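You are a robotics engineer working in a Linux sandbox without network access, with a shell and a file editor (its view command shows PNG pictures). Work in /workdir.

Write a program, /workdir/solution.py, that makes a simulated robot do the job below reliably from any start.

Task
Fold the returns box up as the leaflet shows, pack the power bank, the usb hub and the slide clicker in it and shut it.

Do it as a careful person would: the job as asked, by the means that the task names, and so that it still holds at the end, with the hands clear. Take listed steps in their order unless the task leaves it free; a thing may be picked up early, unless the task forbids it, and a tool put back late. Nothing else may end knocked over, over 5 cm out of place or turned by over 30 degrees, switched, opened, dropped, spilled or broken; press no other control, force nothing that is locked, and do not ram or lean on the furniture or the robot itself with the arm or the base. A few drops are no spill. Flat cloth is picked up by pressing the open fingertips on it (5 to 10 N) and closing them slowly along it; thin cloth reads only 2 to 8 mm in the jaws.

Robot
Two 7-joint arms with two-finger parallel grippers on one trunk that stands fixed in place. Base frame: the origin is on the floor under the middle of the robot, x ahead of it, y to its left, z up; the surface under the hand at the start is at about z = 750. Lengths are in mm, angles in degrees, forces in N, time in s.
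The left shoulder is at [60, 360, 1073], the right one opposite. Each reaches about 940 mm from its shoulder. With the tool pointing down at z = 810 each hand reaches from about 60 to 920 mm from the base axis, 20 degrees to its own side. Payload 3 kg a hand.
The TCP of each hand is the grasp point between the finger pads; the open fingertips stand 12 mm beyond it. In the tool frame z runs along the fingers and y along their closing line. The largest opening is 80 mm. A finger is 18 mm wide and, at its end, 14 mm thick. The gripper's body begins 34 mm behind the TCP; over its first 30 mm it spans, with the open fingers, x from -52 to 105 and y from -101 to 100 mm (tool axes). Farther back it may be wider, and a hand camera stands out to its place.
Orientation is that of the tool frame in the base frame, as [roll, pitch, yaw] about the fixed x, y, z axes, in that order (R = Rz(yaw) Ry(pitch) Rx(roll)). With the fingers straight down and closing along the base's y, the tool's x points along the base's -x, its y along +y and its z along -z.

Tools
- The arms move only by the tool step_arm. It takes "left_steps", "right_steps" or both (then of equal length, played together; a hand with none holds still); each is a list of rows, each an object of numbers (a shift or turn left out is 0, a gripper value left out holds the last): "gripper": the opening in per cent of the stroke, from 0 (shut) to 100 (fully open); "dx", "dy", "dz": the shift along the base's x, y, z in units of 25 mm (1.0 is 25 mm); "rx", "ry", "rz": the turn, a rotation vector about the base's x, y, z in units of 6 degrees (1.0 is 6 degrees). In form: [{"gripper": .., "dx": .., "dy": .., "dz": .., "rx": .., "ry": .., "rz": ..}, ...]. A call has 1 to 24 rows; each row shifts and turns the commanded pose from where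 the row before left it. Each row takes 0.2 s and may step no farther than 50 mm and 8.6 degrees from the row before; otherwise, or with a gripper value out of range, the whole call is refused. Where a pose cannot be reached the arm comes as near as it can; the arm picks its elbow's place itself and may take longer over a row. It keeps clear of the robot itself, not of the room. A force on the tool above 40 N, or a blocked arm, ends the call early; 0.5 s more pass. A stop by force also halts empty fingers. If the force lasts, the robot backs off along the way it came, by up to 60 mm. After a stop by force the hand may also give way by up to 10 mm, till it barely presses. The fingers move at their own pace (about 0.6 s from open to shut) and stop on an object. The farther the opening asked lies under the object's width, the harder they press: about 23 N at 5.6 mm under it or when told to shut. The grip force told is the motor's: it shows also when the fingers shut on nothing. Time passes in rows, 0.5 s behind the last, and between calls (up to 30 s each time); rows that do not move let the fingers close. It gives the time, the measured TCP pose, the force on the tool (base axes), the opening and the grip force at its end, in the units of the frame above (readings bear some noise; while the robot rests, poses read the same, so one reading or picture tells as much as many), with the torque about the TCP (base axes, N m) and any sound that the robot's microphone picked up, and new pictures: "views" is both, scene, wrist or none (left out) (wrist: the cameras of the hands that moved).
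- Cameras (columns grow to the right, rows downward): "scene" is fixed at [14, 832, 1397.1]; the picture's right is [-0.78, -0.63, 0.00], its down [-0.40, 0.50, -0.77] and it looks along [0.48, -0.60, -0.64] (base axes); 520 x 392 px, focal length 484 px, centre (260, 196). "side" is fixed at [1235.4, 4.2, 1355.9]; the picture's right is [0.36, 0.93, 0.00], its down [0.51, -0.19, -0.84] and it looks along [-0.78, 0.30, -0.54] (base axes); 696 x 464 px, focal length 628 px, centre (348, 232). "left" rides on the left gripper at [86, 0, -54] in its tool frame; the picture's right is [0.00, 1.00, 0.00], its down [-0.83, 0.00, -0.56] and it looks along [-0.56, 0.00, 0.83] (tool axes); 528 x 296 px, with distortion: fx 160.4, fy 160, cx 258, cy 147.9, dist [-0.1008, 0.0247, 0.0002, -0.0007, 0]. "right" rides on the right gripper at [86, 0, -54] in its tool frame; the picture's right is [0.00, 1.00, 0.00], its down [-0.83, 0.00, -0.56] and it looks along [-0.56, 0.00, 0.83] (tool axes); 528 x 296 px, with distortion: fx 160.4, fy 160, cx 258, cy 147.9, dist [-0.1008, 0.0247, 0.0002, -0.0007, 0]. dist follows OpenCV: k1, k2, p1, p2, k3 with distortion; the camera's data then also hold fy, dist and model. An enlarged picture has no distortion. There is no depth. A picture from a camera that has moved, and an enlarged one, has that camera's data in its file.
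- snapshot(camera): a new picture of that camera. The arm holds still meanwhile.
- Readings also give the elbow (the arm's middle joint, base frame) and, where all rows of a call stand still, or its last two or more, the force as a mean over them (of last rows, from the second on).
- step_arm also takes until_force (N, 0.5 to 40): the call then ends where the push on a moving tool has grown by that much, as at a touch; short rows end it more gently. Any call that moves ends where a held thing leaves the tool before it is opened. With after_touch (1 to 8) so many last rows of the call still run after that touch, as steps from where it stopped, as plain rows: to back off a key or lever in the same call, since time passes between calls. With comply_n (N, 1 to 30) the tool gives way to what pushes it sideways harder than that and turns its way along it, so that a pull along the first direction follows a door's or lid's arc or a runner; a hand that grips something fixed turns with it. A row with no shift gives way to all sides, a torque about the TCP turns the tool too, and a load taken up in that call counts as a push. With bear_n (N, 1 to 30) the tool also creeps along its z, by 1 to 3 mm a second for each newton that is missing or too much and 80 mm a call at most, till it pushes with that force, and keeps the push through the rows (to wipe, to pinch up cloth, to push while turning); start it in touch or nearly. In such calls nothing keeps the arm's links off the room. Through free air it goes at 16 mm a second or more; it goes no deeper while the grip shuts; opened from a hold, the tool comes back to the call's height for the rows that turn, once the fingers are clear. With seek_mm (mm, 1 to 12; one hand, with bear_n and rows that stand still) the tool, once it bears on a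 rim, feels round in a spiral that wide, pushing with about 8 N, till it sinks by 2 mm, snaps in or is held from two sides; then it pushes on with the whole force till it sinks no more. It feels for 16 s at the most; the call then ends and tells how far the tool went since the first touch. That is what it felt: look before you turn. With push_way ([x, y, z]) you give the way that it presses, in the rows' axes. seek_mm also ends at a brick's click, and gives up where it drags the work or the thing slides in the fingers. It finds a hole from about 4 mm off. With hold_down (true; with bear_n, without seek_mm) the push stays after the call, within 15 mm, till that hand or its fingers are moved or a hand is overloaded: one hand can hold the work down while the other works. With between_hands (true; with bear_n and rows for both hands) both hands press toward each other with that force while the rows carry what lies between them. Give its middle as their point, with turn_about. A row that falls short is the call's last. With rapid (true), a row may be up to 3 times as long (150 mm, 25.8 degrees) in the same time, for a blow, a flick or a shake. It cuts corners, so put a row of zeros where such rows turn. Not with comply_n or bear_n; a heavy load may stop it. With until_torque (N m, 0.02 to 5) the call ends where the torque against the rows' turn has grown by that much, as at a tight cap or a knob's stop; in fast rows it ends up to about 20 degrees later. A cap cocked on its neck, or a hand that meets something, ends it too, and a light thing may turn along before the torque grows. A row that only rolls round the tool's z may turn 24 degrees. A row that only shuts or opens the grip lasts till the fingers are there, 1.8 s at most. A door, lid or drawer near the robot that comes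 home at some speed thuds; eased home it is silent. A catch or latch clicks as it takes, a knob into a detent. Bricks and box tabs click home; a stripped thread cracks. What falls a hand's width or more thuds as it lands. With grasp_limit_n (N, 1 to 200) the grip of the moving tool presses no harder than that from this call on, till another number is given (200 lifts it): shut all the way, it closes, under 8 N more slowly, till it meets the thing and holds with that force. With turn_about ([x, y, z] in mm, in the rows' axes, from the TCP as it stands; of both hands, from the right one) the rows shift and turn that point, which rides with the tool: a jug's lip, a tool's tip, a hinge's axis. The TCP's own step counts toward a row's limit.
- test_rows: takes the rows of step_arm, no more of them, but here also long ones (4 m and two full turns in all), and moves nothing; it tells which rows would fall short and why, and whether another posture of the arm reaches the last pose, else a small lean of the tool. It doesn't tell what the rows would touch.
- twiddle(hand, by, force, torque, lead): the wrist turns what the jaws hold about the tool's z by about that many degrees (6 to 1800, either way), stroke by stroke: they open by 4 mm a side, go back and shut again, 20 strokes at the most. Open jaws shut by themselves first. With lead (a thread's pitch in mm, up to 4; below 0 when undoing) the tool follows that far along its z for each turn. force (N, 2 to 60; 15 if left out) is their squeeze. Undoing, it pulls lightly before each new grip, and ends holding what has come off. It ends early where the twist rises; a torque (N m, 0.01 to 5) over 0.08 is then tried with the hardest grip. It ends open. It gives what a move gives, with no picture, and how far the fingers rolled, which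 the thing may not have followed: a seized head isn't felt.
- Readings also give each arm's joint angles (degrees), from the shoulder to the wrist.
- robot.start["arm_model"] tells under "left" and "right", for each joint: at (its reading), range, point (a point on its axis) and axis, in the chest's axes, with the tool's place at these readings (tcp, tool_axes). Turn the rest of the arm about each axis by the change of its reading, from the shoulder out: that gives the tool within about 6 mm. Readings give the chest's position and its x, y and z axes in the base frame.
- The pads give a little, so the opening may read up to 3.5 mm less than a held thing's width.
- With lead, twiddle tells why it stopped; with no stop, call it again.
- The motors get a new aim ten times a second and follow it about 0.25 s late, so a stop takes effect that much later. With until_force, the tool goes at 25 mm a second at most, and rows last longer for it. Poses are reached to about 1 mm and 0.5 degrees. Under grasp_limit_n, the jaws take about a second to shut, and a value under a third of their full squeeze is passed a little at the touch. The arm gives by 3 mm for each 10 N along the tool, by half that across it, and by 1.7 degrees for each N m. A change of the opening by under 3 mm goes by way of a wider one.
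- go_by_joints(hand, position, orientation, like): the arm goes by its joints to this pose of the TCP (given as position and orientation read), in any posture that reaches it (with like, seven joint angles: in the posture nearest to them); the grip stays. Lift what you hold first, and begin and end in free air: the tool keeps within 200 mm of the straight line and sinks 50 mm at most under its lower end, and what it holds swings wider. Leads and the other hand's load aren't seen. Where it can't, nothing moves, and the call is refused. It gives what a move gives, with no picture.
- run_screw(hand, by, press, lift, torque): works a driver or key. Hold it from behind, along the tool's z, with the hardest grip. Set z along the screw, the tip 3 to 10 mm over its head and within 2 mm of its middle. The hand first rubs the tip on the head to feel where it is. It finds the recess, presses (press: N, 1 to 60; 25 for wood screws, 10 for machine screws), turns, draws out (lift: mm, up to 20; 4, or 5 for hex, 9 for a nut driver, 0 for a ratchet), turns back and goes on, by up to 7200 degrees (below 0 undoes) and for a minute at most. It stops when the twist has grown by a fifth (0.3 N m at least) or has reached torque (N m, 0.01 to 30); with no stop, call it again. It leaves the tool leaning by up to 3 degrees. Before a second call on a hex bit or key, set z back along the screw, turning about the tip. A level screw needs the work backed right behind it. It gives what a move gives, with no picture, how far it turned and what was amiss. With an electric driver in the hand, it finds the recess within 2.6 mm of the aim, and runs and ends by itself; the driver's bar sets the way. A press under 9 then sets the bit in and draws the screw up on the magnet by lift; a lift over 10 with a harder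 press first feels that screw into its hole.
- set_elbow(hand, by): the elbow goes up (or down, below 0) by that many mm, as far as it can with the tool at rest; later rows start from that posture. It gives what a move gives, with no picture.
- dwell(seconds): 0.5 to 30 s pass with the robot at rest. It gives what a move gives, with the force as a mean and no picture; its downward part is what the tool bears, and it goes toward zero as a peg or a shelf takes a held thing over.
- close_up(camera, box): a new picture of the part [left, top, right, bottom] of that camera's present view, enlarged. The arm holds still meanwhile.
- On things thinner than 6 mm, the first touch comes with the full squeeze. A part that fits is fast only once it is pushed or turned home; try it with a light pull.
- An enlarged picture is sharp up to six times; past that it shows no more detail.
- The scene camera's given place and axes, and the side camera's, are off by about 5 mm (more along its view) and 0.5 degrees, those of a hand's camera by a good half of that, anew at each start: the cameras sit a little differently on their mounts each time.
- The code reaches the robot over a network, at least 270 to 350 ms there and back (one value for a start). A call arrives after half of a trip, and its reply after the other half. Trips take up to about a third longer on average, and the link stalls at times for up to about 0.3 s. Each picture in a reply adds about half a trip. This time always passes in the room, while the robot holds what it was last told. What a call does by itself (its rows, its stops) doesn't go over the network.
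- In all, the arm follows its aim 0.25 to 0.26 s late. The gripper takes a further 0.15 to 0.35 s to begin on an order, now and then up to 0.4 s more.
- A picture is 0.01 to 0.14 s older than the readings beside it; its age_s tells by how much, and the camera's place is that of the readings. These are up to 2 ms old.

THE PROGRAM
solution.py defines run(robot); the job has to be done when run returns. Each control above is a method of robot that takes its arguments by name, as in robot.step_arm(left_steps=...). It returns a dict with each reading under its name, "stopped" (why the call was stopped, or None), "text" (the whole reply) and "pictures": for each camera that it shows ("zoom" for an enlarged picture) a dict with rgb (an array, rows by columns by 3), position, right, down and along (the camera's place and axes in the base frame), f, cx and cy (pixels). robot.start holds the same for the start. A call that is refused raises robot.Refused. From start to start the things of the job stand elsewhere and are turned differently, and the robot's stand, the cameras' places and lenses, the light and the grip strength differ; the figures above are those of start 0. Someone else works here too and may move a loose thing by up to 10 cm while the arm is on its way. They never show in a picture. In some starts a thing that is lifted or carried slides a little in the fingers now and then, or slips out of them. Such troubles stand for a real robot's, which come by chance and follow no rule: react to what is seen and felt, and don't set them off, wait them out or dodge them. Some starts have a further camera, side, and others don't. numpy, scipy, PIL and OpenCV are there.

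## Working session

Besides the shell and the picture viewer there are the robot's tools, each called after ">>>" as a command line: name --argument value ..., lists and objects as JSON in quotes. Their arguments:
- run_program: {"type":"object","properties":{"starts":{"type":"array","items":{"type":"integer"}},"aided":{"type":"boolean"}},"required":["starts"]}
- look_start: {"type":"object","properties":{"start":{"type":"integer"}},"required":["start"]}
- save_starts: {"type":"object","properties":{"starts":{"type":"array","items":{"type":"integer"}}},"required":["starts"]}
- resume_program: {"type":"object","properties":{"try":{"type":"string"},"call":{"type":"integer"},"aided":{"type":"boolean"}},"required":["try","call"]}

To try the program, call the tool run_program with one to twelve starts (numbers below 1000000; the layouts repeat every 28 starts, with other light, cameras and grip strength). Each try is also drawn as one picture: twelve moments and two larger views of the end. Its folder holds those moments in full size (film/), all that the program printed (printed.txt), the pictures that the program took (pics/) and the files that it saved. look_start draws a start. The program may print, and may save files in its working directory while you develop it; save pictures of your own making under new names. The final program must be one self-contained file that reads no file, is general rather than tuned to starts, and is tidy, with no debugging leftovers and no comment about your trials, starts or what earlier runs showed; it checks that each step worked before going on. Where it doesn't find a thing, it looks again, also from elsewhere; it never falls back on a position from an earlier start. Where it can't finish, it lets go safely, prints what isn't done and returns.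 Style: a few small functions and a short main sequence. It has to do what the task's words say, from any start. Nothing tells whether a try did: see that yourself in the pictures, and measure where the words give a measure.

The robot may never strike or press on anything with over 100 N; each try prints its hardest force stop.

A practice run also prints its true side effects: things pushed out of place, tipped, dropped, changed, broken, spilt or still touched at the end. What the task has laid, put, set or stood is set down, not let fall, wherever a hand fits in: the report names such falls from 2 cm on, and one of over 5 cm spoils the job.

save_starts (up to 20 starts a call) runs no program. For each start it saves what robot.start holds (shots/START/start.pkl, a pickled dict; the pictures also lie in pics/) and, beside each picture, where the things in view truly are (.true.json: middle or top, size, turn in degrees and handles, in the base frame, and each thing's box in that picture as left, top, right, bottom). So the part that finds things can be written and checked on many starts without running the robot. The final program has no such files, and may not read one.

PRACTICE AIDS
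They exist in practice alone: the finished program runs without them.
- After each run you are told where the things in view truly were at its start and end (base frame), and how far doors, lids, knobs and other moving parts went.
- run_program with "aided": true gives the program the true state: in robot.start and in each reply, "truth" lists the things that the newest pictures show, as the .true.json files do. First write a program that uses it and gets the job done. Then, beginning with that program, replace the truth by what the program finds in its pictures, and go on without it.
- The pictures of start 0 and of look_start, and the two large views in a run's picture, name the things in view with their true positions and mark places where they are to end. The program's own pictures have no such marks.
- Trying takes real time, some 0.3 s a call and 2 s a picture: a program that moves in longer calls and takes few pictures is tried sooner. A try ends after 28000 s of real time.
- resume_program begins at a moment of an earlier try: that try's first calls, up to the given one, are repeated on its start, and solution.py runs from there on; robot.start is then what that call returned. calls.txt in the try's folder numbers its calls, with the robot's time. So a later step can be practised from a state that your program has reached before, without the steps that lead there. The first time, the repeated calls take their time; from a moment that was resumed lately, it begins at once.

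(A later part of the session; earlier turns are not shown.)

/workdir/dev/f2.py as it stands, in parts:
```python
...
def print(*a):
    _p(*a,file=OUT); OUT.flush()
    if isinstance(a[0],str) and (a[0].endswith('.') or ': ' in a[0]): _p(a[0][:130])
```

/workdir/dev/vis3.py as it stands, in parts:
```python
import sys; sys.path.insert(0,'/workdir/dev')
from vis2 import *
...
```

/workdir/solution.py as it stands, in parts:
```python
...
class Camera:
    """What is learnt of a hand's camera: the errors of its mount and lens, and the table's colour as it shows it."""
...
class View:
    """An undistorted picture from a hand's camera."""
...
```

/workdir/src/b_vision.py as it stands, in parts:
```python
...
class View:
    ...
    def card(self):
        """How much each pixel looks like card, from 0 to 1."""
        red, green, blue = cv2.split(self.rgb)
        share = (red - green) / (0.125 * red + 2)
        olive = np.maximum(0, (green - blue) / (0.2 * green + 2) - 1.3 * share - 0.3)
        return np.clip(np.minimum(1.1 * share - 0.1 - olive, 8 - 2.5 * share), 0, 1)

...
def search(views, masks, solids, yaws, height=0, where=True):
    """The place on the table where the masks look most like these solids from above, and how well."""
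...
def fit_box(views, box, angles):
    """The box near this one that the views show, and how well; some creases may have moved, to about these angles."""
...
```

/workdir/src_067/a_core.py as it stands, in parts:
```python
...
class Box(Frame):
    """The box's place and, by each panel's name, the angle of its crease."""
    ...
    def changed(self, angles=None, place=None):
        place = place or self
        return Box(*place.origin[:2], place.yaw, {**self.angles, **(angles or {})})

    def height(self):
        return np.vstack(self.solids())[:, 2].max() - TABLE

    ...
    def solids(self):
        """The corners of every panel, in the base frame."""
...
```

```bash
cd /workdir && sed -n 800,1189p solution.py
```

```text
    """The outer fingertip behind the top of the front wall when that stands at this angle."""
    top = vec(-WALL - clear, 1.5) + HIGH * strip_way(wall) + 1.5 * strip_way(wall - 90)
    return jaws(box, top - 13 * strip_way(max(66, wall)) + gap * cos_sin(32), -32, gap)


def rolling(box, angle, gap):
    """The inner fingertip on the inner wall when that points at this angle."""
    crease = vec(np.interp(angle, [150, 190], [-WALL - 12, -WALL]), 52.6) + 6.8 * strip_way(min(188, angle / 2 + 75))
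    pad = crease + np.interp(angle, [195, 235], [35, 41]) * strip_way(angle) + 0.5 * strip_way(angle - 90)
    return jaws(box, pad, np.interp(angle, [216, 243], [0, 20]), gap)


def squeezing(box, gap):
    """The leaning hand with its outer finger on the upright front wall."""
    return jaws(box, vec(-86.8, 28.5) + gap * cos_sin(-20), 20, gap)


def roll_front(arms, box):
    """Pushes the front wall up from however it stands, rolls the inner wall over the ears and locks it."""
    start, bend = box["front wall"], box["wall top"] + box["inner wall"]
    press(arms, box, "left", 0, 180, upright(-90, (0, 20)), force=20)
    if start > 80:
        arms.travel(right=squeezing(box, 36).opened(52))
    elif bend > 75:
        arms.travel(120, right=astride(box, start, clear=16))
        arms.move(mm=3, rest=3, right=[astride(box, a) for a in np.linspace(start, 90, 4)]
                  + [astride(box, 90, gap) for gap in range(75, 38, -6)])
        arms.move(mm=2, deg=2.5, rest=3, right=[rolling(box, a, 39) for a in (218, 225, 231, 237, 243)])
    else:
        arms.travel(120, right=behind(box, start - 8))
        arms.move(rest=1, right=[behind(box, a) for a in np.linspace(start, 86, 9)]
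                  + [rolling(box, a, 60) for a in np.arange(90 + max(0, bend), 196, 7)])
        arms.move(mm=2, deg=2.5, rest=3,
                  right=[rolling(box, a, np.interp(a, [195, 229], [60, 39.5])) for a in range(201, 244, 7)])
    if arms.force("right")[2] < 10:
        arms.correct("right")
    pinch_tabs(arms, box)


def squeeze(arms, box, push):
    """Shuts the jaws on the rolled wall bit by bit, the hand following with that push; true if it came together."""
    arms.move(mm=3, rest=1, right=squeezing(box, arms.gap("right")).opened(None))
    gap, give, inward = 100, 0, box.axes[:, 1]
    while 17.5 < arms.gap("right") < gap - 1.5:
        gap = arms.gap("right")
        give += (arms.force("right") @ inward - push) / 4
        goal = squeezing(box, max(gap - 7, 18)).shifted(give * inward)
        with suppress(Slip):
            arms.move(mm=1.5, rest=4, right=goal.opened(gap - 9 if gap > 25 else 0))
    return arms.gap("right") <= 17.5


def pinch_tabs(arms, box):
    """Squeezes the inner wall upright and, with a lighter grip, draws its tabs down into their slots."""
    for push in (0, 2, 4, 7, 10):
        with suppress(Slip):
            if squeeze(arms, box, push):
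                arms.move(rest=4, right=arms.aim["right"].opened(0))
                arms.move(rest=3, grip=10, right=arms.aim["right"])
                arms.move(mm=1, rest=2, right=arms.aim["right"].shifted(-9 * Z))
        arms.move(rest=3, grip=HARD, right=arms.aim["right"].opened(arms.gap("right") + 4))
        if arms.clicks >= 2:
            break
    arms.move(rest=3, right=squeezing(box, 36).shifted(4 * Z))
    arms.let_go("right", 70)


def seat_tabs(arms, box):
    """Presses on the top of the front wall till its tabs click home."""
    arms.travel(right=box.tip((0, -72, 62), upright(90), 70))
    arms.move(mm=1.5, rest=2, until=18, right=box.tip((0, -72, 44), upright(90)))
    arms.move(mm=10, right=arms.aim["right"].shifted(30 * Z))


def fold_far_wing(arms, box):
    """The wings are bent only just past upright: their spring is what holds the lid shut."""
    press(arms, box, "right", -38, 200, upright(0, (-20, 0)))
    fold(arms, "left", box.child(WING, 214), 44, box["far wing"], 100, 30, (8, 8), hold=10)


def fold_near_wing(arms, box):
    press(arms, box, "left", 56, 262, upright(-90, (0, 22)), gap=24, force=20)
    fold(arms, "right", box.child(-WING, 203, 180), 44, box["near wing"], 102, 20, (25, 25), overhangs=True, hold=10)


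def raise_flap(arms, box):
    """Pins the flap and tilts the rest of the box, held lightly by its near side, which leaves the flap raised."""
    side = box.tip((-SIDE, -35, 28), upright(90, (0, -18)), 0)

    def at(angle):
        return side.swung(box.point(0, FLAP, 1.5), -box.axes[:, 0], angle).shifted(box.axes[:, 1] * angle / 30)

    press(arms, box, "left", 0, 289, upright(-90, (0, 25)))
    pinch(arms, "right", side, grip=9)
    arms.move(right=[at(a) for a in np.linspace(0, 46, 24)])
    arms.wait(8)
    arms.move(right=[at(a) for a in np.linspace(46, 12, 15)])
    arms.move(right=[at(a) for a in np.linspace(11, 0, 10)],
              left=[arms.aim["left"].shifted(z * Z) for z in range(5, 55, 5)])
    arms.let_go("right", 50)


def fold_flap(arms, box):
    """The flap is bent nearly double, so that it stays turned in enough to pass the front wall."""
    press(arms, box, "right", 0, 160, upright(90, (0, -8)))
    fold(arms, "left", box.child(0, FLAP, 90), 42.4, box["flap"], 163, 70, (10, 20))


# ---------------------------------------------------------------- shutting it

def hold_tray(arms, box):
    press(arms, box, "right", 0, -74, upright(90, (0, -40)), force=16, level=54)


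def raise_lid(arms, box):
    """Lifts the lid by its far wing, which leaves it standing clear of the table."""
    wing = box.tip((WING, 230, 19), upright(90, (0, 25)), 0)

    def at(angle):
        return wing.swung(box.point(0, WALL, 1.5), box.axes[:, 0], angle)

    hold_tray(arms, box)
    pinch(arms, "left", wing, 72)
    arms.move(left=[at(a) for a in np.linspace(0, 58, 20)])
    arms.wait(8)
    arms.move(left=[at(a) for a in np.linspace(58, 28, 8)])
    arms.let_go("left", 60)


def crease_lid(arms, box):
    """Swings back wall and lid up from behind and a little past upright, and lets them spring back."""
    crease, start = box.child(0, WALL, 90), box["back wall"] + 0.75 * box["lid"]

    def at(angle, bite=0):
        if angle < 90:
            return sweep(crease, 195.6, angle, 22, 80, bite=bite)
        return sweep(crease, 144.5, angle, 22, 80).shifted(HIGH * Z)

    hold_tray(arms, box)
    arms.travel(170, left=at(start, -20))
    arms.move(mm=3, left=at(start, 1))
    arms.move(left=[at(a) for a in np.r_[np.linspace(start, 89, 20), np.linspace(92, 120, 8)]])
    arms.wait(20)
    arms.move(left=[at(a) for a in np.r_[np.linspace(116, 92, 6), np.linspace(86, 50, 9)]] + [at(50, -20)])
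    arms.move(mm=10, right=arms.aim["right"].shifted(30 * Z), left=arms.aim["left"].shifted(70 * Z))


def tuck_lid(arms, box):
    """Pushes both wings in and carries the lid down between the fingertips."""
    def at(wall, lid, share=1, clear=0):
        poses = {}
        for hand, side, name in zip(HANDS, (-1, 1), ("near wing", "far wing")):
            angle = box[name] + share * (97 - box[name])
            out, depth = 23 * cos_sin(angle) + 1.5 * cos_sin(angle - 90)
            v, z = (WALL, 1.5) + HIGH * cos_sin(wall) + 116 * cos_sin(wall + lid) + depth * cos_sin(wall + lid + 90)
            axes = turn(Z, 15 * side) @ upright(90, (45 * side, 0))
            poses[hand] = box.touch((side * (WING + out + clear), v, z), axes, 0, -side * X)
        return poses

    start = box["back wall"], box["lid"]
    way = np.array([start, (start[0] + 14, start[1] + 4), (76, 27), (84, 35), (85, 48), (83, 66), (81, 84)])
    arms.travel(230, **at(*start, 0, 30))
    arms.follow([at(*start, 0, 2)], mm=7)
    arms.follow([at(*start, share) for share in np.linspace(0, 1, 10)], rest=2)
    arms.follow([at(*(a + share * (b - a))) for a, b in zip(way, way[1:]) for share in np.linspace(0, 1, 7)[1:]], rest=1)
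    arms.follow([at(*way[-1], 1, 30)], mm=4)


def press_lid(arms, box):
    """Pushes the lid down till it is level with the walls."""
    arms.travel(130, right=box.tip((0, -52, 100), upright(90), 80))
    arms.move(mm=2.5, rest=2, until=12, right=box.tip((0, -52, 53.5), upright(90)))
    arms.wait(10)
    arms.move(mm=4, right=arms.aim["right"].shifted(30 * Z))


# ---------------------------------------------------------------- the items

SHOULDER = vec(60, -360, TABLE)


def within_reach(eyes, place):
    """Whether an upright hand gets there, and keeps clear of the leaflet."""
    x, y, _ = place.origin
    return np.linalg.norm(place.origin - SHOULDER) < 770 and (x < eyes.edge + 345 or y < -110)


def draw_in(arms, place):
    """Drags an item toward the robot under the fingertips of a leaning hand."""
    track = Frame(*place.origin[:2], heading(SHOULDER - place.origin))
    track = Frame(*place.point(25 * place.axes[:, 0] @ track.axes[:, 0], 0, 0)[:2], track.yaw)
    length = max(70, np.linalg.norm(place.origin - SHOULDER) - 730)
    arms.travel(60, right=track.touch((0, 0, 30), upright(0, (33, 0)), 0, -Z))
    if arms.move(mm=1, until=4, right=arms.aim["right"].shifted(-17 * Z)):
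        arms.bear("right", 7)
        arms.move(mm=2, right=arms.aim["right"].shifted(length * track.axes[:, 0]))
    arms.move(mm=10, right=arms.aim["right"].shifted(40 * Z))


def hover(arms, eyes, item):
    """Brings the right hand over the item, wherever it has got to, and returns its place."""
    for _ in range(8):
        place = eyes.places[item.name]
        if not within_reach(eyes, place):
            draw_in(arms, place)
            eyes.find(item)
            continue
        floor = eyes.floor(place)
        arms.travel(right=place.tip((0, 0, 62 if floor else 46), upright(0), 76))
        seen, match = fit_item([eyes.shoot("right", item_solid(item, place))], item, place, floor)
        eyes.places[item.name] = seen
        if match < 0.4:
            eyes.find(item)
        elif np.linalg.norm(seen.origin - place.origin) < 10 and abs(seen.yaw - place.yaw) < 12:
            return seen
    raise Trouble(f"the hand does not get over the {item.name}")


def pick(arms, eyes, item):
    """Takes the item in the right hand, and returns the opening at which it is held."""
    place = hover(arms, eyes, item)
    floor = eyes.floor(place)
    arms.move(rest=2, right=place.tip((0, 0, 62 if floor else 32), upright(0), item.width + (10 if floor else 22)))
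    if arms.move(mm=5, until=10, right=place.tip((0, 0, floor + 7), upright(0))):
        raise Trouble(f"the fingers met something beside the {item.name}")
    arms.move(rest=6, grip=12, right=arms.aim["right"].opened(0))
    if not 12 < arms.gap("right") < item.width + 5:
        raise Trouble(f"the {item.name} is not in the fingers")
    return arms.gap("right")


def carry(arms, eyes, item, goal, nudge=0):
    """Carries the item low over the table, sets it down at the goal and nudges it to the goal's left."""
    width, floor = pick(arms, eyes, item), eyes.floor(goal)
    if floor and eyes.box.local(arms.aim["right"].point)[1] < -150:
        arms.travel(38, exact=False, right=goal.tip((-150, 0, 38), upright(0)))
    arms.travel(68 if floor else 38, right=goal.tip((0, 0, floor + 32), upright(0)))
    down, aside = goal.tip((0, 0, floor + 6.5), upright(0)), nudge * goal.axes[:, 1]
    arms.move(mm=4, rest=1, until=12, right=down)
    if nudge and arms.pose("right").point[2] < down.point[2] + 5:
        down = arms.aim["right"]
        arms.move(mm=3, rest=1, right=[down.shifted(by) for by in (1.5 * Z, 1.5 * Z + aside, aside)])
    if abs(arms.gap("right") - width) > 6:
        raise Trouble(f"the {item.name} has left the fingers")
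    arms.let_go("right", width + 6)
    eyes.places[item.name] = goal


def free_spot(eyes, item):
    """A place at the table's right end with room for the item and the fingers."""
    others = np.array([place.point(x, 0, 0) for name, place in eyes.places.items() if name != item.name
                       for x in (-35, 0, 35)])
    for x in np.arange(max(eyes.edge + 60, 380), 810, 10):
        spot = Frame(x, -330, 90)
        if (abs(spot.local(others)[:, :2]) > (90, 84)).any(1).all():
            return spot
    raise Trouble(f"there is no room to put the {item.name} aside")


# ---------------------------------------------------------------- the job

# Each step, and for each crease that it moves, the least angle that will do and the usual one.
TRAY = ((raise_far_panels, {"far side": (9, 17), "far wing": (9, 17)}),
        (fold_near_side, {"near side": (82, 90), "near front ear": (-90, -25), "near back ear": (-90, -25)}),
        (fold_far_side, {"far side": (82, 90), "far front ear": (-90, -25), "far back ear": (-90, -25)}),
        (fold_front_ears, {"near front ear": (60, 90), "far front ear": (60, 90)}),
        (fold_back_ears, {"near back ear": (60, 90), "far back ear": (60, 90)}),
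        (raise_front, {"front wall": (18, 35)}))
WINGS = ((fold_far_wing, {"far wing": (45, 58)}),
         (fold_near_wing, {"near wing": (45, 58)}))
LID = ((raise_flap, {"flap": (11, 18)}),
       (fold_flap, {"flap": (96, 102)}),
       (raise_lid, {"back wall": (12, 23), "lid": (-20, 2)}),
       (crease_lid, {"back wall": (36, 46), "lid": (0, 13)}))
SHUT = ((tuck_lid, {"back wall": (75, 88), "lid": (60, 75), "near wing": (75, 88), "far wing": (75, 88)}),
        (press_lid, {"lid": (84, 90)}))


def handle(arms, eyes, item, *how):
    """Carries the item; if it slips, finds it and tries again, unless it lies in the tray where no fingers fit."""
    for _ in range(6):
        packed = eyes.floor(eyes.places[item.name])
        if attempt(carry, arms, eyes, item, *how):
            return
        eyes.find(item)
        if packed and eyes.floor(eyes.places[item.name]):
            return
    raise Trouble(f"the {item.name} could not be moved")


def clear_table(arms, eyes):
    """Puts the items aside, out of the way of the blank."""
    for item in sorted(ITEMS, key=lambda item: eyes.places[item.name].origin[0]):
        if eyes.places[item.name].origin[1] > -300:
            handle(arms, eyes, item, free_spot(eyes, item))
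    eyes.look()


def slide(arms, eyes, goal, slack):
    """Slides the box, flat or folded, to within so many mm of the goal."""
    for _ in range(6):
        along, across, _ = abs(goal.local(eyes.box.origin))
        if along < slack and across < 25 and abs(eyes.box.yaw - goal.yaw) < slack / 3:
            return
        attempt(slide_tray if eyes.box["wall top"] > 45 else slide_blank, arms, eyes.box, goal)
        eyes.box = eyes.box.changed(place=goal)
        eyes.look()
    raise Trouble("the box could not be slid into place")


def edge_place(eyes):
    """Where the box's near side and near wing overhang the table's edge."""
    inset = np.interp(eyes.edge, [400, 480], [110, 90])
    return Frame(eyes.edge + inset, np.interp(eyes.edge, [267, 330, 400, 480], [-25, 0, 30, 55]), 0)


def work(arms, eyes, steps, place=None):
    """Takes each step, with the box at that place, and again if its creases are not seen to stand as they should."""
    for step, creases in steps:
        for _ in range(3):
            if place:
                slide(arms, eyes, place, 18)
            corners = eyes.box.point(-141, -45, 0), eyes.box.point(-141, 220, 0)
            if step in (fold_near_side, fold_near_wing) and corners[step is fold_near_wing][0] > eyes.edge - 10:
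                slide(arms, eyes, edge_place(eyes), 7)
            attempt(step, arms, eyes.box)
            eyes.look({panel: usual for panel, (_, usual) in creases.items()})
            if all(eyes.box[panel] >= least for panel, (least, _) in creases.items()):
                break
        else:
            raise Trouble(f"{step.__name__.replace('_', ' ')} did not work")


def prepare(arms, eyes):
    """Finds the things, makes room and brings the blank to the table's edge."""
    eyes.find_all()
    clear_table(arms, eyes)
    slide(arms, eyes, edge_place(eyes), 20)
    eyes.calibrate()
    slide(arms, eyes, edge_place(eyes), 7)


def lock_front(arms, eyes):
    """Rolls the front wall till both tabs have been heard to click and it is seen to stay up."""
    for _ in range(4):
        attempt(roll_front, arms, eyes.box)
        eyes.look({"front wall": 90, "wall top": 80, "inner wall": 100})
        if eyes.box["front wall"] > 80:
            attempt(seat_tabs, arms, eyes.box)
            eyes.look({"front wall": 90, "wall top": 86, "inner wall": 94})
            if arms.clicks >= 2 and eyes.box["front wall"] > 80:
                return
    raise Trouble("the front wall's tabs did not click home")


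def fold_up(arms, eyes):
    work(arms, eyes, TRAY)
    lock_front(arms, eyes)
    work(arms, eyes, WINGS, edge_place(eyes))
    work(arms, eyes, LID, Frame(np.clip(470, eyes.edge + 115, eyes.edge + 175), 25, -3))


def pack(arms, eyes):
    """Sets the items down side by side in the tray, and looks whether all three lie in it."""
    inside = []
    for _ in range(3):
        for item, u, nudge in zip(ITEMS, (-47, 18, 52), (0, 23, 0)):
            if item not in inside:
                handle(arms, eyes, item, eyes.box.child(u, 2, 90), nudge)
                eyes.look()
        inside = eyes.packed()
        if len(inside) == len(ITEMS):
            return
    raise Trouble("not all three items lie in the box")


def shut(arms, eyes):
    """Turns the box so that each hand has a wing before it, and shuts the lid."""
    work(arms, eyes, SHUT, Frame(max(eyes.edge + 115, 420), 0, -90))


def run(robot):
    arms = Arms(robot)
    eyes = Eyes(arms)
    stages = [(prepare, "laid out"), (fold_up, "folded up"), (pack, "packed"), (shut, "shut")]
    for k, (stage, _) in enumerate(stages):
        if not attempt(stage, arms, eyes):
            print("Not done: the box is not " + ", not ".join(state for _, state in stages[k:]) + ".")
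            return
    print("The box is folded up, packed and shut.")
```

```bash
cd /workdir && tail -75 runs/067_start1006/calls.txt | cut -c1-260; cat mont.py | head -30
```

```text
460 1300.7 s step_arm
461 1301.1 s close_up
462 1302.9 s step_arm
463 1304.8 s step_arm
464 1308.2 s step_arm
465 1310.9 s step_arm
466 1313.2 s step_arm
467 1314.4 s step_arm
468 1316.9 s step_arm
469 1318.9 s step_arm
470 1320.5 s step_arm
471 1324.8 s step_arm
472 1325.8 s go_by_joints
473 1327.3 s go_by_joints
474 1327.7 s close_up
475 1328.3 s close_up
476 1332.4 s step_arm
477 1332.8 s close_up
478 1337.9 s step_arm
479 1339.0 s step_arm
480 1341.5 s step_arm
481 1347.1 s step_arm
482 1349.2 s step_arm
483 1350.8 s step_arm
484 1354.6 s step_arm
485 1355.7 s go_by_joints
486 1357.2 s go_by_joints
487 1357.6 s close_up
488 1358.2 s close_up
489 1363.4 s step_arm
490 1364.5 s step_arm
491 1366.3 s step_arm
492 1369.6 s step_arm
493 1375.2 s step_arm
494 1378.8 s step_arm
495 1381.3 s step_arm
496 1386.2 s step_arm
497 1387.3 s go_by_joints
498 1388.8 s go_by_joints
499 1389.2 s close_up
500 1389.8 s close_up
501 1394.6 s step_arm
502 1395.7 s step_arm
503 1397.8 s step_arm
504 1408.7 s dwell
505 1411.2 s step_arm
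506 1414.9 s step_arm
507 1416.0 s go_by_joints
508 1417.1 s go_by_joints
509 1417.5 s close_up
510 1418.2 s close_up
511 1423.0 s step_arm
512 1424.0 s step_arm
513 1426.1 s step_arm
514 1437.0 s dwell
515 1439.5 s step_arm
516 1443.2 s step_arm
517 1444.2 s go_by_joints
518 1445.3 s go_by_joints
519 1445.7 s close_up
520 1446.4 s close_up
521 1451.2 s step_arm
522 1452.2 s step_arm
523 1454.3 s step_arm
524 1465.2 s dwell
525 1467.7 s step_arm
526 1471.4 s step_arm
527 1472.5 s go_by_joints
528 1473.7 s go_by_joints
529 1474.1 s close_up
530 1474.8 s close_up
531 1477.5 s step_arm
532 1480.5 s step_arm
533 1482.3 s step_arm
534 1485.3 s step_arm
import sys
from PIL import Image, ImageDraw
# mont.py out cols scale files...
out,cols,sc=sys.argv[1],int(sys.argv[2]),float(sys.argv[3])
fs=sys.argv[4:]
ims=[Image.open(f).convert('RGB') for f in fs]
ims=[i.resize((int(i.width*sc),int(i.height*sc)),Image.LANCZOS) for i in ims]
w=max(i.width for i in ims);h=max(i.height for i in ims)
rows=(len(ims)+cols-1)//cols
W=Image.new('RGB',(w*cols,h*rows))
for k,i in enumerate(ims):
    ImageDraw.Draw(i).text((3,3),fs[k].split('/')[-1][:-4],fill=(255,0,255))
    W.paste(i,((k%cols)*w,(k//cols)*h))
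W.save(out)
```

```bash
cd /workdir && ls runs/067_start1006/pics/*.png | tail -22
```

```text
runs/067_start1006/pics/476_zoom.png
runs/067_start1006/pics/477_zoom.png
runs/067_start1006/pics/480_zoom.png
runs/067_start1006/pics/494_zoom.png
runs/067_start1006/pics/495_zoom.png
runs/067_start1006/pics/498_zoom.png
runs/067_start1006/pics/512_zoom.png
runs/067_start1006/pics/513_zoom.png
runs/067_start1006/pics/516_zoom.png
runs/067_start1006/pics/530_zoom.png
runs/067_start1006/pics/531_zoom.png
runs/067_start1006/pics/533_zoom.png
runs/067_start1006/pics/543_zoom.png
runs/067_start1006/pics/544_zoom.png
runs/067_start1006/pics/556_zoom.png
runs/067_start1006/pics/557_zoom.png
runs/067_start1006/pics/566_zoom.png
runs/067_start1006/pics/567_zoom.png
runs/067_start1006/pics/576_zoom.png
runs/067_start1006/pics/577_zoom.png
runs/067_start1006/pics/587_zoom.png
runs/067_start1006/pics/588_zoom.png
```

```bash
cd /workdir && P=runs/067_start1006/pics; python3 mont.py v/m1006.png 3 0.75 $P/530_zoom.png $P/531_zoom.png $P/533_zoom.png $P/543_zoom.png $P/544_zoom.png $P/556_zoom.png $P/557_zoom.png $P/587_zoom.png $P/588_zoom.png; python3 -c "
from PIL import Image; print(Image.open('v/m1006.png').size)"
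```

```text
(1188, 666)
```

View /workdir/v/m1006.png

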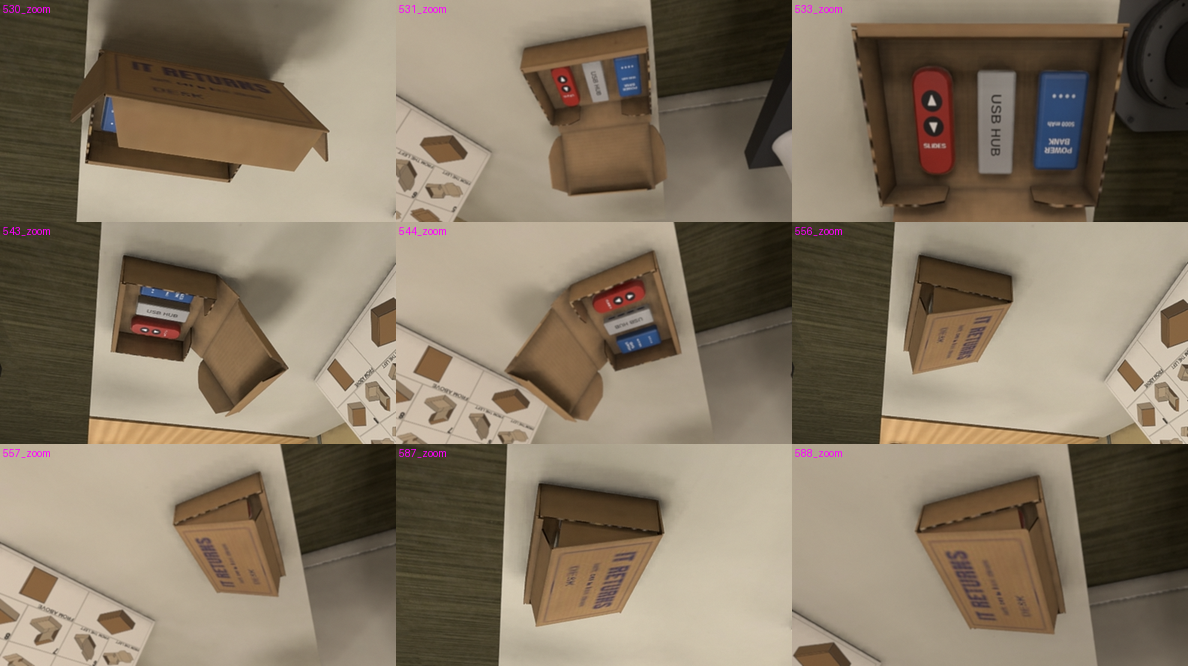

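```bash
cd /workdir && P=runs/067_start1006/pics; python3 - <<'E'
from PIL import Image
P='runs/067_start1006/pics/'
a=Image.open(P+'587_zoom.png'); b=Image.open(P+'588_zoom.png'); c=Image.open(P+'556_zoom.png'); d=Image.open(P+'557_zoom.png')
print(a.size)
W=Image.new('RGB',(1400,1000))
W.paste(a.crop((160,40,380,200)).resize((700,500),Image.LANCZOS),(0,0))
W.paste(b.crop((150,30,370,190)).resize((700,500),Image.LANCZOS),(700,0))
W.paste(c.crop((140,30,320,160)).resize((700,500),Image.LANCZOS),(0,500))
W.paste(d.crop((210,25,390,155)).resize((700,500),Image.LANCZOS),(700,500))
import numpy as np
x=np.asarray(W).astype(float)/255
Image.fromarray((x**0.65*255).astype('uint8')).save('v/z1006.png')
E
```

```text
(528, 296)
```

View /workdir/v/z1006.png

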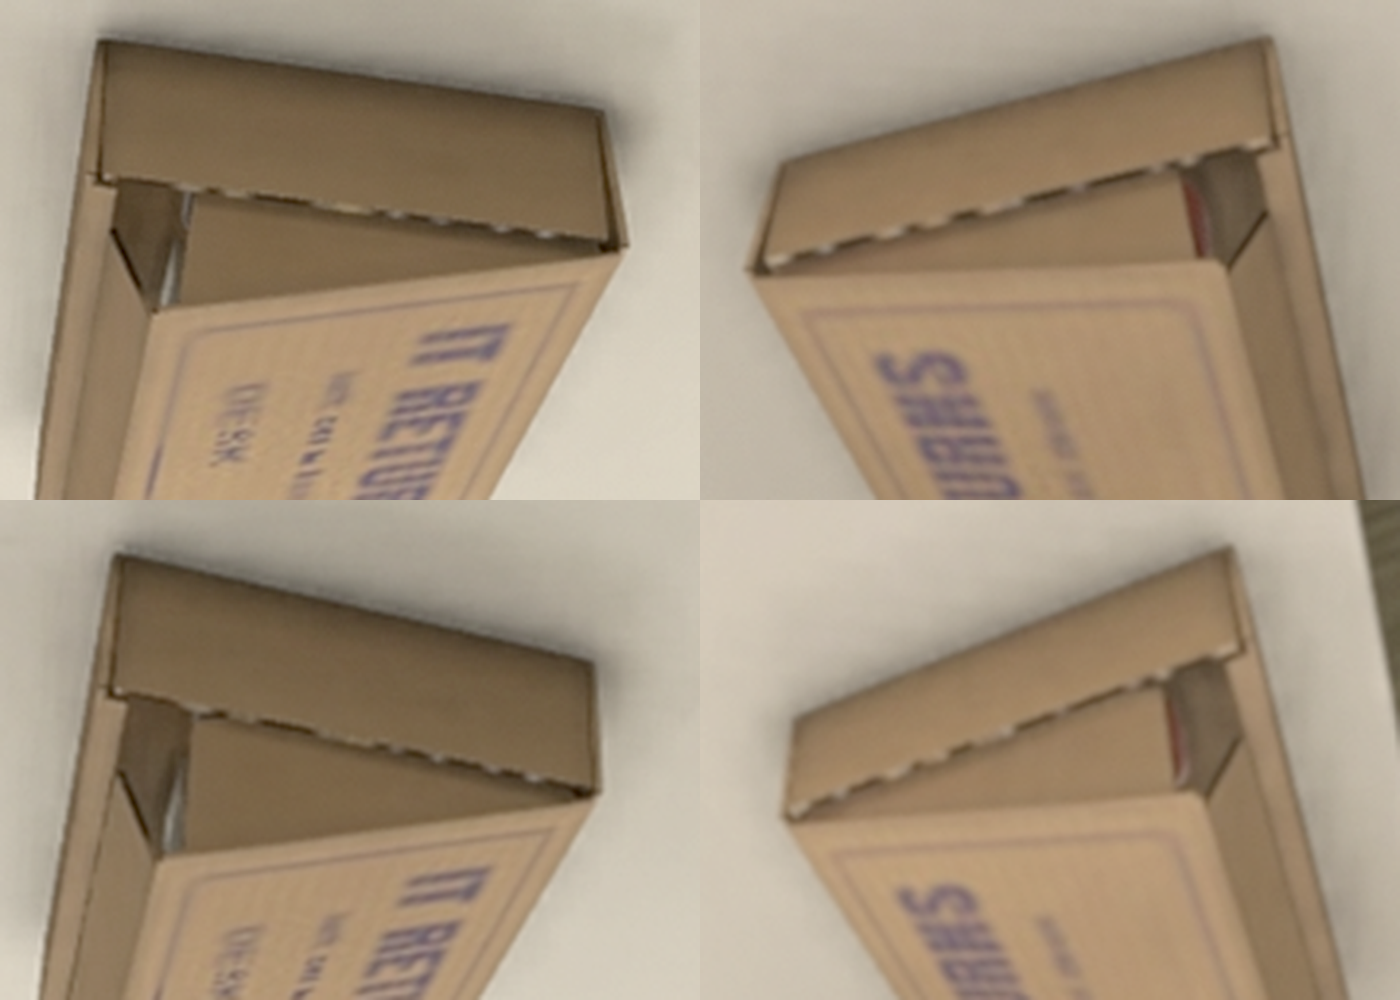

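```bash
cd /workdir && cat runs/067_start1006/pics/587_zoom.json; echo; cat mk.sh; ls dev; cat dev/w2.py dev/o2.py dev/f2.py; for r in runs/067_start10*; do echo $r $(grep -c dwell $r/calls.txt); done
```

```text
{"position": [439.7, 522.0, 1170.1], "right": [0.9827, 0.1849, 0.0042], "down": [0.0737, -0.4119, 0.9083], "along": [0.1696, -0.8923, -0.4184], "f": 606.8, "cx": 250.0, "cy": 280.3, "age_s": 0.111}
#!/bin/bash
cat "$@" > /workdir/solution.py && python3 -m py_compile /workdir/solution.py
aid.py
air.py
air2.py
core.py
dry.py
e1.py
e10.py
e11.py
e12.py
e13.py
e14.py
e15.py
e16.py
e17.py
e2.py
e3.py
e4.py
e5.py
e6.py
e7.py
e8.py
e9.py
edge.py
f1.py
f2.py
fk.py
lay.py
lay2.py
lib0.py
m1.py
mv.py
o1.py
o2.py
orc.py
pl.py
r1.py
r2.py
rect.py
st.py
st2.py
steps.py
steps_054.py
t1.py
t2.py
t3.py
top.py
vis0.py
vis1.py
vis2.py
vis3.py
vis4.py
vis5.py
w0.py
w1.py
w2.py

# ---- dev wrapper: logs truth beside the estimates
import pickle
np.set_printoptions(precision=1, suppress=True, linewidth=200)
JOINTS=False; T={}; LOG=[]; N=[0]; TAG=['start']; PICS=[]; MOVES=[]
def note(r):
    for t in r.get('truth') or []: T[t['name'].replace('returns box ','').replace('left ','near ').replace('right ','far ').replace('lid w','w').replace('lid f','f')]=t
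_call=Arms.call
def _c(self,control,**a):
    r=_call(self,control,**a); note(r); N[0]+=1
    if control in('step_arm','go_by_joints','dwell'): MOVES.append((TAG[0],N[0],control,a,{k:v for k,v in r.items() if k not in('pictures','truth')},{h:self.aim[h].point for h in HANDS}))
    if control=='close_up': PICS.append((a['camera'],r['pictures']['zoom']))
    return r
Arms.call=_c
def tbox():
    b=T['returns box']; return Box(*b['centre'][:2],b['yaw'],{k:T[k]['now'] for k in PANELS if k in T})
def rec(eyes,tag):
    LOG.append(dict(tag=tag,n=N[0],views=list(PICS),T=dict(T),est=(eyes.box.origin,eyes.box.yaw,eyes.box.angles),cams={h:(c.error,c.white) for h,c in eyes.cameras.items()})); PICS.clear()
    pickle.dump(LOG,open('log.pkl','wb')); pickle.dump(MOVES,open('moves.pkl','wb'))
_look=Eyes.look
def _l(self,angles=None):
    old=self.box
    try: _look(self,angles)
    finally: rec(self,TAG[0])
    b=self.box; t=tbox() if 'returns box' in T else b
    print(TAG[0],N[0],round(self.arms.reading['clock']),b.origin[:2],round(b.yaw,1),'err',(b.origin-t.origin)[:2],' '.join(f"{''.join(w[0] for w in k.split()) if ' ' in k else k}:{b[k]:.0f}/{t[k]:.0f}" for k in PANELS if k in (angles or {}) or abs(b[k]-old[k])>6 or abs(b[k]-t[k])>12),'clk',self.arms.clicks,*([[round(self.arms.reading[h+'_joint angles'][k]) for k in(0,1,2,4)] for h in HANDS] if JOINTS else []))
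Eyes.look=_l
def wrap(cls,name):
    f=getattr(cls,name)
    def g(self,*a):
        try: r=f(self,*a)
        finally: rec(self,name)
        print(name,N[0],self.edge,{k[:5]:np.r_[p.origin[:2],p.yaw].round().tolist() for k,p in self.places.items()},len(r) if name=='packed' else ''); return r
    setattr(cls,name,g)
for n in('find','find_all','packed'): wrap(Eyes,n)
_fi=fit_item
def fit_item(v,item,place,floor=0):
    p,m=_fi(v,item,place,floor); print(' hover',item.name,N[0],round(m,2),(p.origin-place.origin)[:2],(p.origin-T[item.name]['centre'])[:2] if item.name in T else ''); return p,m
_attempt=attempt
SPY={}
def attempt(step,arms,*a):
    TAG[0]=step.__name__; old=arms.move
    if step.__name__ in SPY:
        hand,keys=SPY[step.__name__]; box=a[0]
        def mv(*aa,**k):
            r=old(*aa,**k)
            if hand in k:
                if T: arms.call('snapshot',camera='scene')
                p=arms.pose(hand); b=tbox() if T else box
                print('  ',N[0],'tip',box.local(p.point+12*p.axes[:,2])[1:],'gap',arms.gap(hand),arms.reading[hand+'_grasp_force'],'F',(arms.force(hand)@box.axes)[1:],np.array([b[k] for k in keys]),box.local(b.origin)[:2],arms.clicks)
            return r
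        arms.move=mv
    try: return _attempt(step,arms,*a)
    finally: arms.move=old

SPY['roll_front']=('right',['front wall','wall top','inner wall'])

_p=print; OUT=open('out.txt','w')
def print(*a):
    _p(*a,file=OUT); OUT.flush()
    if isinstance(a[0],str) and (a[0].endswith('.') or ': ' in a[0]): _p(a[0][:130])
runs/067_start1000 14
runs/067_start1001 14
runs/067_start1002 14
runs/067_start1003 14
runs/067_start1004 14
runs/067_start1005 14
runs/067_start1006 17
runs/067_start1007 14
runs/067_start1008 14
runs/067_start1009 14
runs/067_start1010 15
runs/067_start1011 14
```

```bash
cd /workdir && cat > dev/off.py <<'E'
import sys, json, glob, os
import numpy as np
from PIL import Image
sys.path.insert(0,'/workdir')
import solution as S
np.set_printoptions(precision=1, suppress=True, linewidth=200)
def load(run):
    out=[]
    for f in sorted(glob.glob(run+'/pics/*_zoom.json'),key=lambda f:int(os.path.basename(f).split('_')[0])):
        d=json.load(open(f)); d['rgb']=np.asarray(Image.open(f[:-5]+'.png').convert('RGB')); d['n']=int(os.path.basename(f).split('_')[0]); out.append(d)
    return out
def homes(pics):
    return [(a,b) for a,b in zip(pics,pics[1:]) if abs(a['position'][1]-520)<8 and abs(a['position'][0]-440)<8 and abs(b['position'][1]+340)<8]
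def cams(pics):
    c={h:S.Camera() for h in S.HANDS}
    S.View(c['left'],pics[0]); S.View(c['right'],pics[1]); return c
if __name__=='__main__':
    run=sys.argv[1]; pics=load(run); hs=homes(pics)
    print([a['n'] for a,b in hs])
E
python3 dev/off.py runs/067_start1006;  python3 dev/off.py runs/067_start1005; python3 dev/off.py runs/067_start1000; grep -n dwell runs/067_start1006/calls.txt | tr '\n' ' '
```

```text
[55, 73, 86, 98, 103, 115, 137, 158, 181, 209, 237, 255, 273, 303, 312, 324, 342, 360, 378, 400, 422, 427, 438, 458, 476, 494, 512, 530, 543, 556, 566, 576, 587]
[53, 86, 98, 103, 115, 136, 157, 181, 209, 237, 255, 283, 292, 304, 323, 340, 357, 377, 400, 420, 438, 455, 474, 491, 506, 518, 529]
[63, 80, 92, 105, 110, 122, 143, 165, 188, 216, 244, 262, 291, 300, 319, 336, 355, 376, 396, 415, 432, 451, 468, 482, 494, 505]
102:102 234.6 s dwell 121:121 309.1 s dwell 141:141 384.2 s dwell 156:156 446.6 s dwell 164:164 486.5 s dwell 181:181 547.5 s dwell 189:189 587.9 s dwell 290:290 826.4 s dwell 307:307 876.7 s dwell 321:321 920.7 s dwell 344:344 998.4 s dwell 362:362 1060.0 s dwell 397:397 1146.6 s dwell 416:416 1210.2 s dwell 504:504 1408.7 s dwell 514:514 1437.0 s dwell 524:524 1465.2 s dwell 
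```

```bash
cd /workdir && sed -n 296,400p runs/067_start1006/calls.txt | awk '{printf "%s:%s:%s ", $1,$2,$4}' | sed 's/step_arm/s/g; s/go_by_joints/j/g; s/close_up/C/g'; echo; P=runs/067_start1006/pics; python3 mont.py v/m1006.png 4 0.66 $P/342_zoom.png $P/343_zoom.png $P/360_zoom.png $P/361_zoom.png $P/378_zoom.png $P/379_zoom.png $P/400_zoom.png $P/401_zoom.png $P/422_zoom.png $P/423_zoom.png $P/427_zoom.png $P/428_zoom.png $P/438_zoom.png $P/439_zoom.png $P/458_zoom.png $P/459_zoom.png
```

```text
296:837.1:C 297:841.6:s 298:842.7:s 299:845.6:s 300:847.5:s 301:849.0:s 302:853.9:s 303:855.0:s 304:858.1:s 305:863.8:s 306:865.7:s 307:876.7:dwell 308:879.4:s 309:884.4:s 310:885.5:j 311:886.7:j 312:887.1:C 313:887.7:C 314:892.4:s 315:893.5:s 316:896.4:s 317:900.1:s 318:901.2:s 319:906.0:s 320:911.8:s 321:920.7:dwell 322:924.6:s 323:927.4:s 324:929.5:s 325:931.0:s 326:934.6:s 327:935.8:j 328:937.0:j 329:937.4:C 330:938.0:C 331:943.6:s 332:944.7:s 333:947.6:s 334:949.4:s 335:950.9:s 336:954.5:s 337:955.6:s 338:958.6:s 339:964.3:s 340:968.0:s 341:969.5:s 342:971.0:s 343:972.5:s 344:998.4:dwell 345:1002.2:s 346:1006.9:s 347:1008.4:j 348:1009.5:j 349:1009.9:C 350:1010.5:C 351:1015.1:s 352:1016.2:s 353:1019.0:s 354:1021.0:s 355:1022.8:s 356:1024.7:s 357:1030.4:s 358:1031.7:s 359:1032.8:s 360:1046.2:s 361:1051.1:s 362:1060.0:dwell 363:1062.5:s 364:1065.1:s 365:1066.6:s 366:1072.2:s 367:1073.8:s 368:1076.0:j 369:1077.3:j 370:1077.7:C 371:1078.3:C 372:1082.8:s 373:1084.3:j 374:1085.4:j 375:1085.7:C 376:1086.3:C 377:1091.9:s 378:1093.0:s 379:1096.5:s 380:1099.0:s 381:1101.1:s 382:1102.6:s 383:1107.1:s 384:1108.3:j 385:1109.6:j 386:1110.0:C 387:1110.6:C 388:1115.2:s 389:1116.3:s 390:1119.2:s 391:1120.7:s 392:1126.5:s 393:1127.8:s 394:1128.9:s 395:1132.8:s 396:1137.7:s 397:1146.6:dwell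 398:1149.1:s 399:1151.4:s 400:1152.9:s 
```

View /workdir/v/m1006.png

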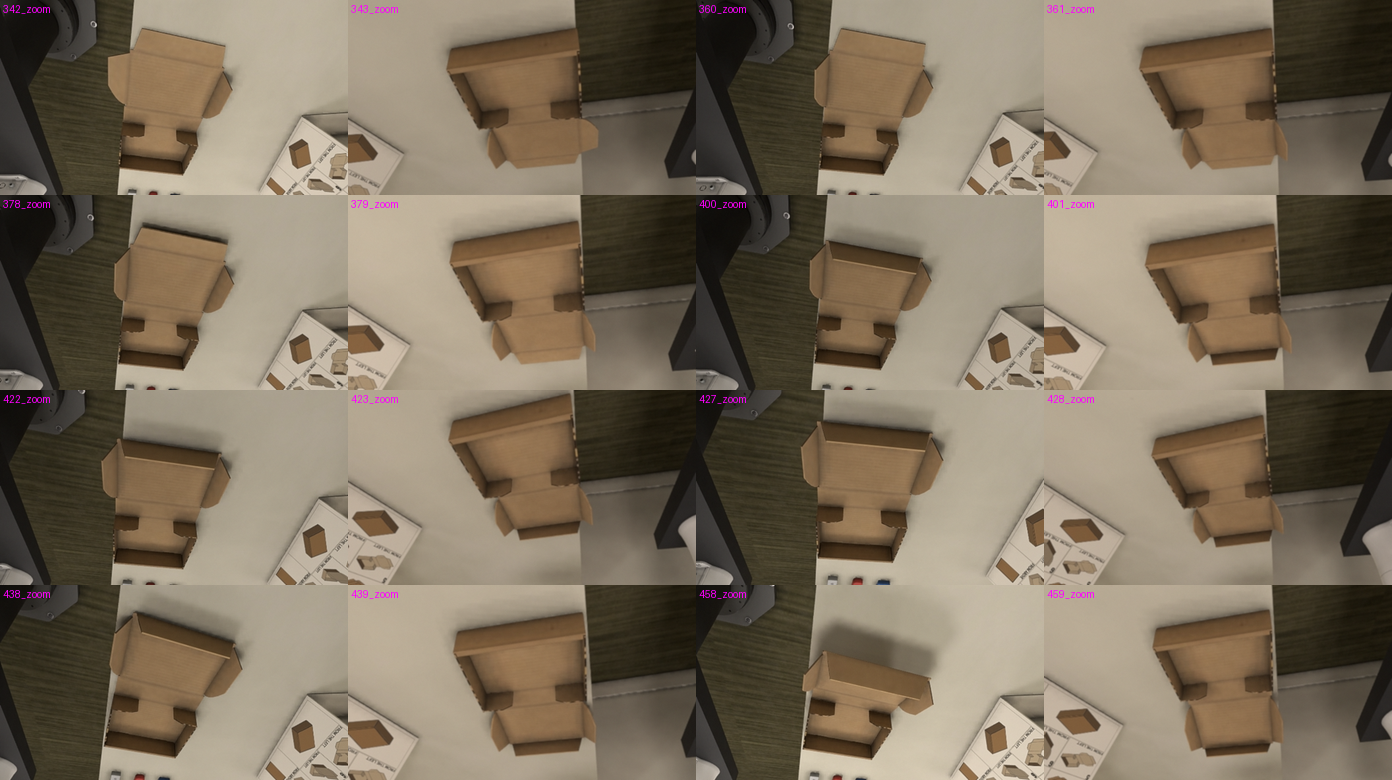

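```bash
cd /workdir && cat > dev/off2.py <<'E'
import sys
sys.path.insert(0,'/workdir/dev')
from off import *
from multiprocessing import Pool
BASE={'near side':90,'far side':90,'front wall':90,'wall top':86,'inner wall':94,'near wing':58,'far wing':58,'flap':100,
      **{f'{a} {b} ear':90 for a in('near','far') for b in('front','back')}}
def one(args):
    run,k,angles,yaw=args
    pics=load(run); hs=homes(pics); c=cams(pics)
    a,b=hs[k] if k<0 else [h for h in hs if h[0]['n']==k][0]
    views=[S.View(c['left'],a),S.View(c['right'],b)]
    box=S.Box(0,0,0,{**BASE,**angles})
    _,place=S.search(views,[v.card() for v in views],box.solids(),yaw+np.arange(-16,17,8),box.height()/3)
    box=box.changed(place=place)
    free={k:box[k] for k in('back wall','lid','flap','near wing','far wing')}
    for _ in range(2):
        box,m=S.fit_box(views,box,free); free={k:box[k] for k in free}
    return f"{run[-4:]} {a['n']} {box.origin[:2]} {box.yaw:.1f} "+' '.join(f'{k}:{box[k]:.0f}' for k in free)+f' m{m:.2f}'
if __name__=='__main__':
    R='runs/067_start1006'
    up={'back wall':46,'lid':13}
    jobs=[(R,400,{},0),(R,422,{'back wall':10},0),(R,427,{'back wall':10},0),(R,438,{'back wall':10},0),(R,458,up,0),(R,476,up,0),(R,530,up,0),(R,543,up,-90)]
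    sh={'back wall':88,'lid':77,'near wing':88,'far wing':88}
    jobs+=[(R,n,sh,-90) for n in(556,566,587)]
    for s in range(1000,1012):
        if s!=1006: jobs+=[(f'runs/067_start{s}',-3,up,-90),(f'runs/067_start{s}',-2,sh,-90)]
    with Pool(8) as p:
        for r in p.imap(one,jobs): print(r)
E
nproc; OMP_NUM_THREADS=1 python3 dev/off2.py
```

```text
2
1006 400 [526.2  26.2] 0.8 back wall:-8 lid:9 flap:103 near wing:59 far wing:57 m0.82
1006 422 [523.3  -4.7] 3.0 back wall:-5 lid:6 flap:95 near wing:58 far wing:57 m0.82
1006 427 [523.4  -4.9] 2.9 back wall:-7 lid:8 flap:97 near wing:57 far wing:57 m0.82
1006 438 [532.5  24.6] -3.1 back wall:-7 lid:8 flap:93 near wing:55 far wing:61 m0.82
1006 458 [532.2  23.9] -2.6 back wall:11 lid:14 flap:94 near wing:57 far wing:61 m0.78
1006 476 [532.8  24.8] -2.2 back wall:35 lid:28 flap:95 near wing:58 far wing:57 m0.72
1006 530 [537.3  25.6] -1.7 back wall:33 lid:31 flap:98 near wing:58 far wing:57 m0.66
1006 543 [536.3   0.8] -89.0 back wall:37 lid:23 flap:112 near wing:81 far wing:57 m0.82
1006 556 [539.4   1. ] -90.6 back wall:94 lid:67 flap:109 near wing:88 far wing:88 m0.84
1006 566 [539.6   0.5] -90.7 back wall:90 lid:76 flap:108 near wing:88 far wing:88 m0.84
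1006 587 [540.    0.9] -90.7 back wall:90 lid:76 flap:109 near wing:88 far wing:88 m0.84
1000 482 [480.5  -3.4] -89.8 back wall:43 lid:14 flap:99 near wing:74 far wing:60 m0.87
1000 494 [479.5  -4.3] -90.6 back wall:87 lid:73 flap:102 near wing:88 far wing:88 m0.88
1001 488 [ 670.7 -613.4] 271.3 back wall:-5 lid:9 flap:29 near wing:-45 far wing:59 m0.11
1001 500 [544.8   1.2] -89.1 back wall:88 lid:73 flap:109 near wing:88 far wing:88 m0.80
1002 519 [ 855.4 -469.8] -647.2 back wall:-49 lid:3 flap:18 near wing:62 far wing:-43 m0.12
1002 531 [435.7  -3.9] -89.6 back wall:90 lid:75 flap:100 near wing:88 far wing:88 m0.87
1003 494 [618.4  -0.5] -84.8 back wall:109 lid:-28 flap:69 near wing:-117 far wing:71 m0.26
1003 506 [543.7   1.4] -90.3 back wall:88 lid:74 flap:112 near wing:88 far wing:88 m0.83
1004 499 [ 702.3 -583.4] -119.1 back wall:-113 lid:7 flap:-15 near wing:51 far wing:58 m0.09
1004 511 [441.6  -3.6] -90.8 back wall:88 lid:76 flap:100 near wing:88 far wing:88 m0.71
1005 506 [670.6 -24.3] -40.1 back wall:-167 lid:-128 flap:-41 near wing:-73 far wing:92 m0.20
1005 518 [548.7   9.8] -88.0 back wall:88 lid:72 flap:107 near wing:88 far wing:88 m0.90
1007 521 [658.5   5.3] -170.0 back wall:76 lid:-15 flap:-7 near wing:29 far wing:-32 m0.10
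1007 534 [ 677.  -495.7] -230.5 back wall:-40 lid:54 flap:78 near wing:82 far wing:-17 m0.32
1008 539 [ 769.4 -573.5] -425.6 back wall:15 lid:-1 flap:4 near wing:59 far wing:-46 m0.20
1008 551 [441.8   1.3] -88.8 back wall:90 lid:74 flap:100 near wing:88 far wing:88 m0.74
1009 480 [ 617.5 -319.2] 2.6 back wall:-77 lid:20 flap:15 near wing:79 far wing:-21 m0.07
1009 492 [495.1  -2.5] -90.7 back wall:88 lid:76 flap:108 near wing:88 far wing:88 m0.84
1010 560 [ 678.5 -545.9] 72.1 back wall:20 lid:-11 flap:-19 near wing:24 far wing:54 m0.27
1010 573 [438.8   8.6] -90.1 back wall:87 lid:77 flap:100 near wing:88 far wing:88 m0.81
1011 485 [ 619.6 -557.7] -121.4 back wall:-93 lid:-7 flap:-12 near wing:42 far wing:58 m0.15
1011 498 [422.1   7.9] -89.3 back wall:88 lid:73 flap:102 near wing:88 far wing:88 m0.75
```

```bash
cd /workdir
./mk.sh src/*.py dev/w2.py dev/o2.py && cat dev/mv.py pr.sh
```

```text
import pickle,sys,numpy as np
np.set_printoptions(precision=1,suppress=True,linewidth=200)
M=pickle.load(open(f'runs/{sys.argv[1]}/moves.pkl','rb'))
a,b=int(sys.argv[2]),int(sys.argv[3]); hands=sys.argv[4:] or ['right']
for tag,n,c,args,r,aim in M:
    if a<=n<=b:
        rows={k[0]:len(v) for k,v in args.items() if k.endswith('_steps')}
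        print(tag[:10],n,c[:4],rows,{k[:7]:v for k,v in args.items() if k in('until_force','grasp_limit_n','seconds')},round(r['clock'],1),*[(h[0],r[h+'_position'],[round(x) for x in r[h+'_wrist_force']],r[h+'_opening'],round(r[h+'_grasp_force'])) for h in hands],(r['stopped'] or '')[:120])
#!/bin/sh
# pr.sh RUNPREFIX [from-pattern] [width]
for d in runs/$1*; do echo $d; sed -e "s/'//g" -e 's/\.0,/,/g; s/  */ /g' $(ls $d/out.txt $d/printed.txt 2>/dev/null | head -1) | sed -n "/${2:-.}/,\$p" | cut -c1-${3:-170}; done
```

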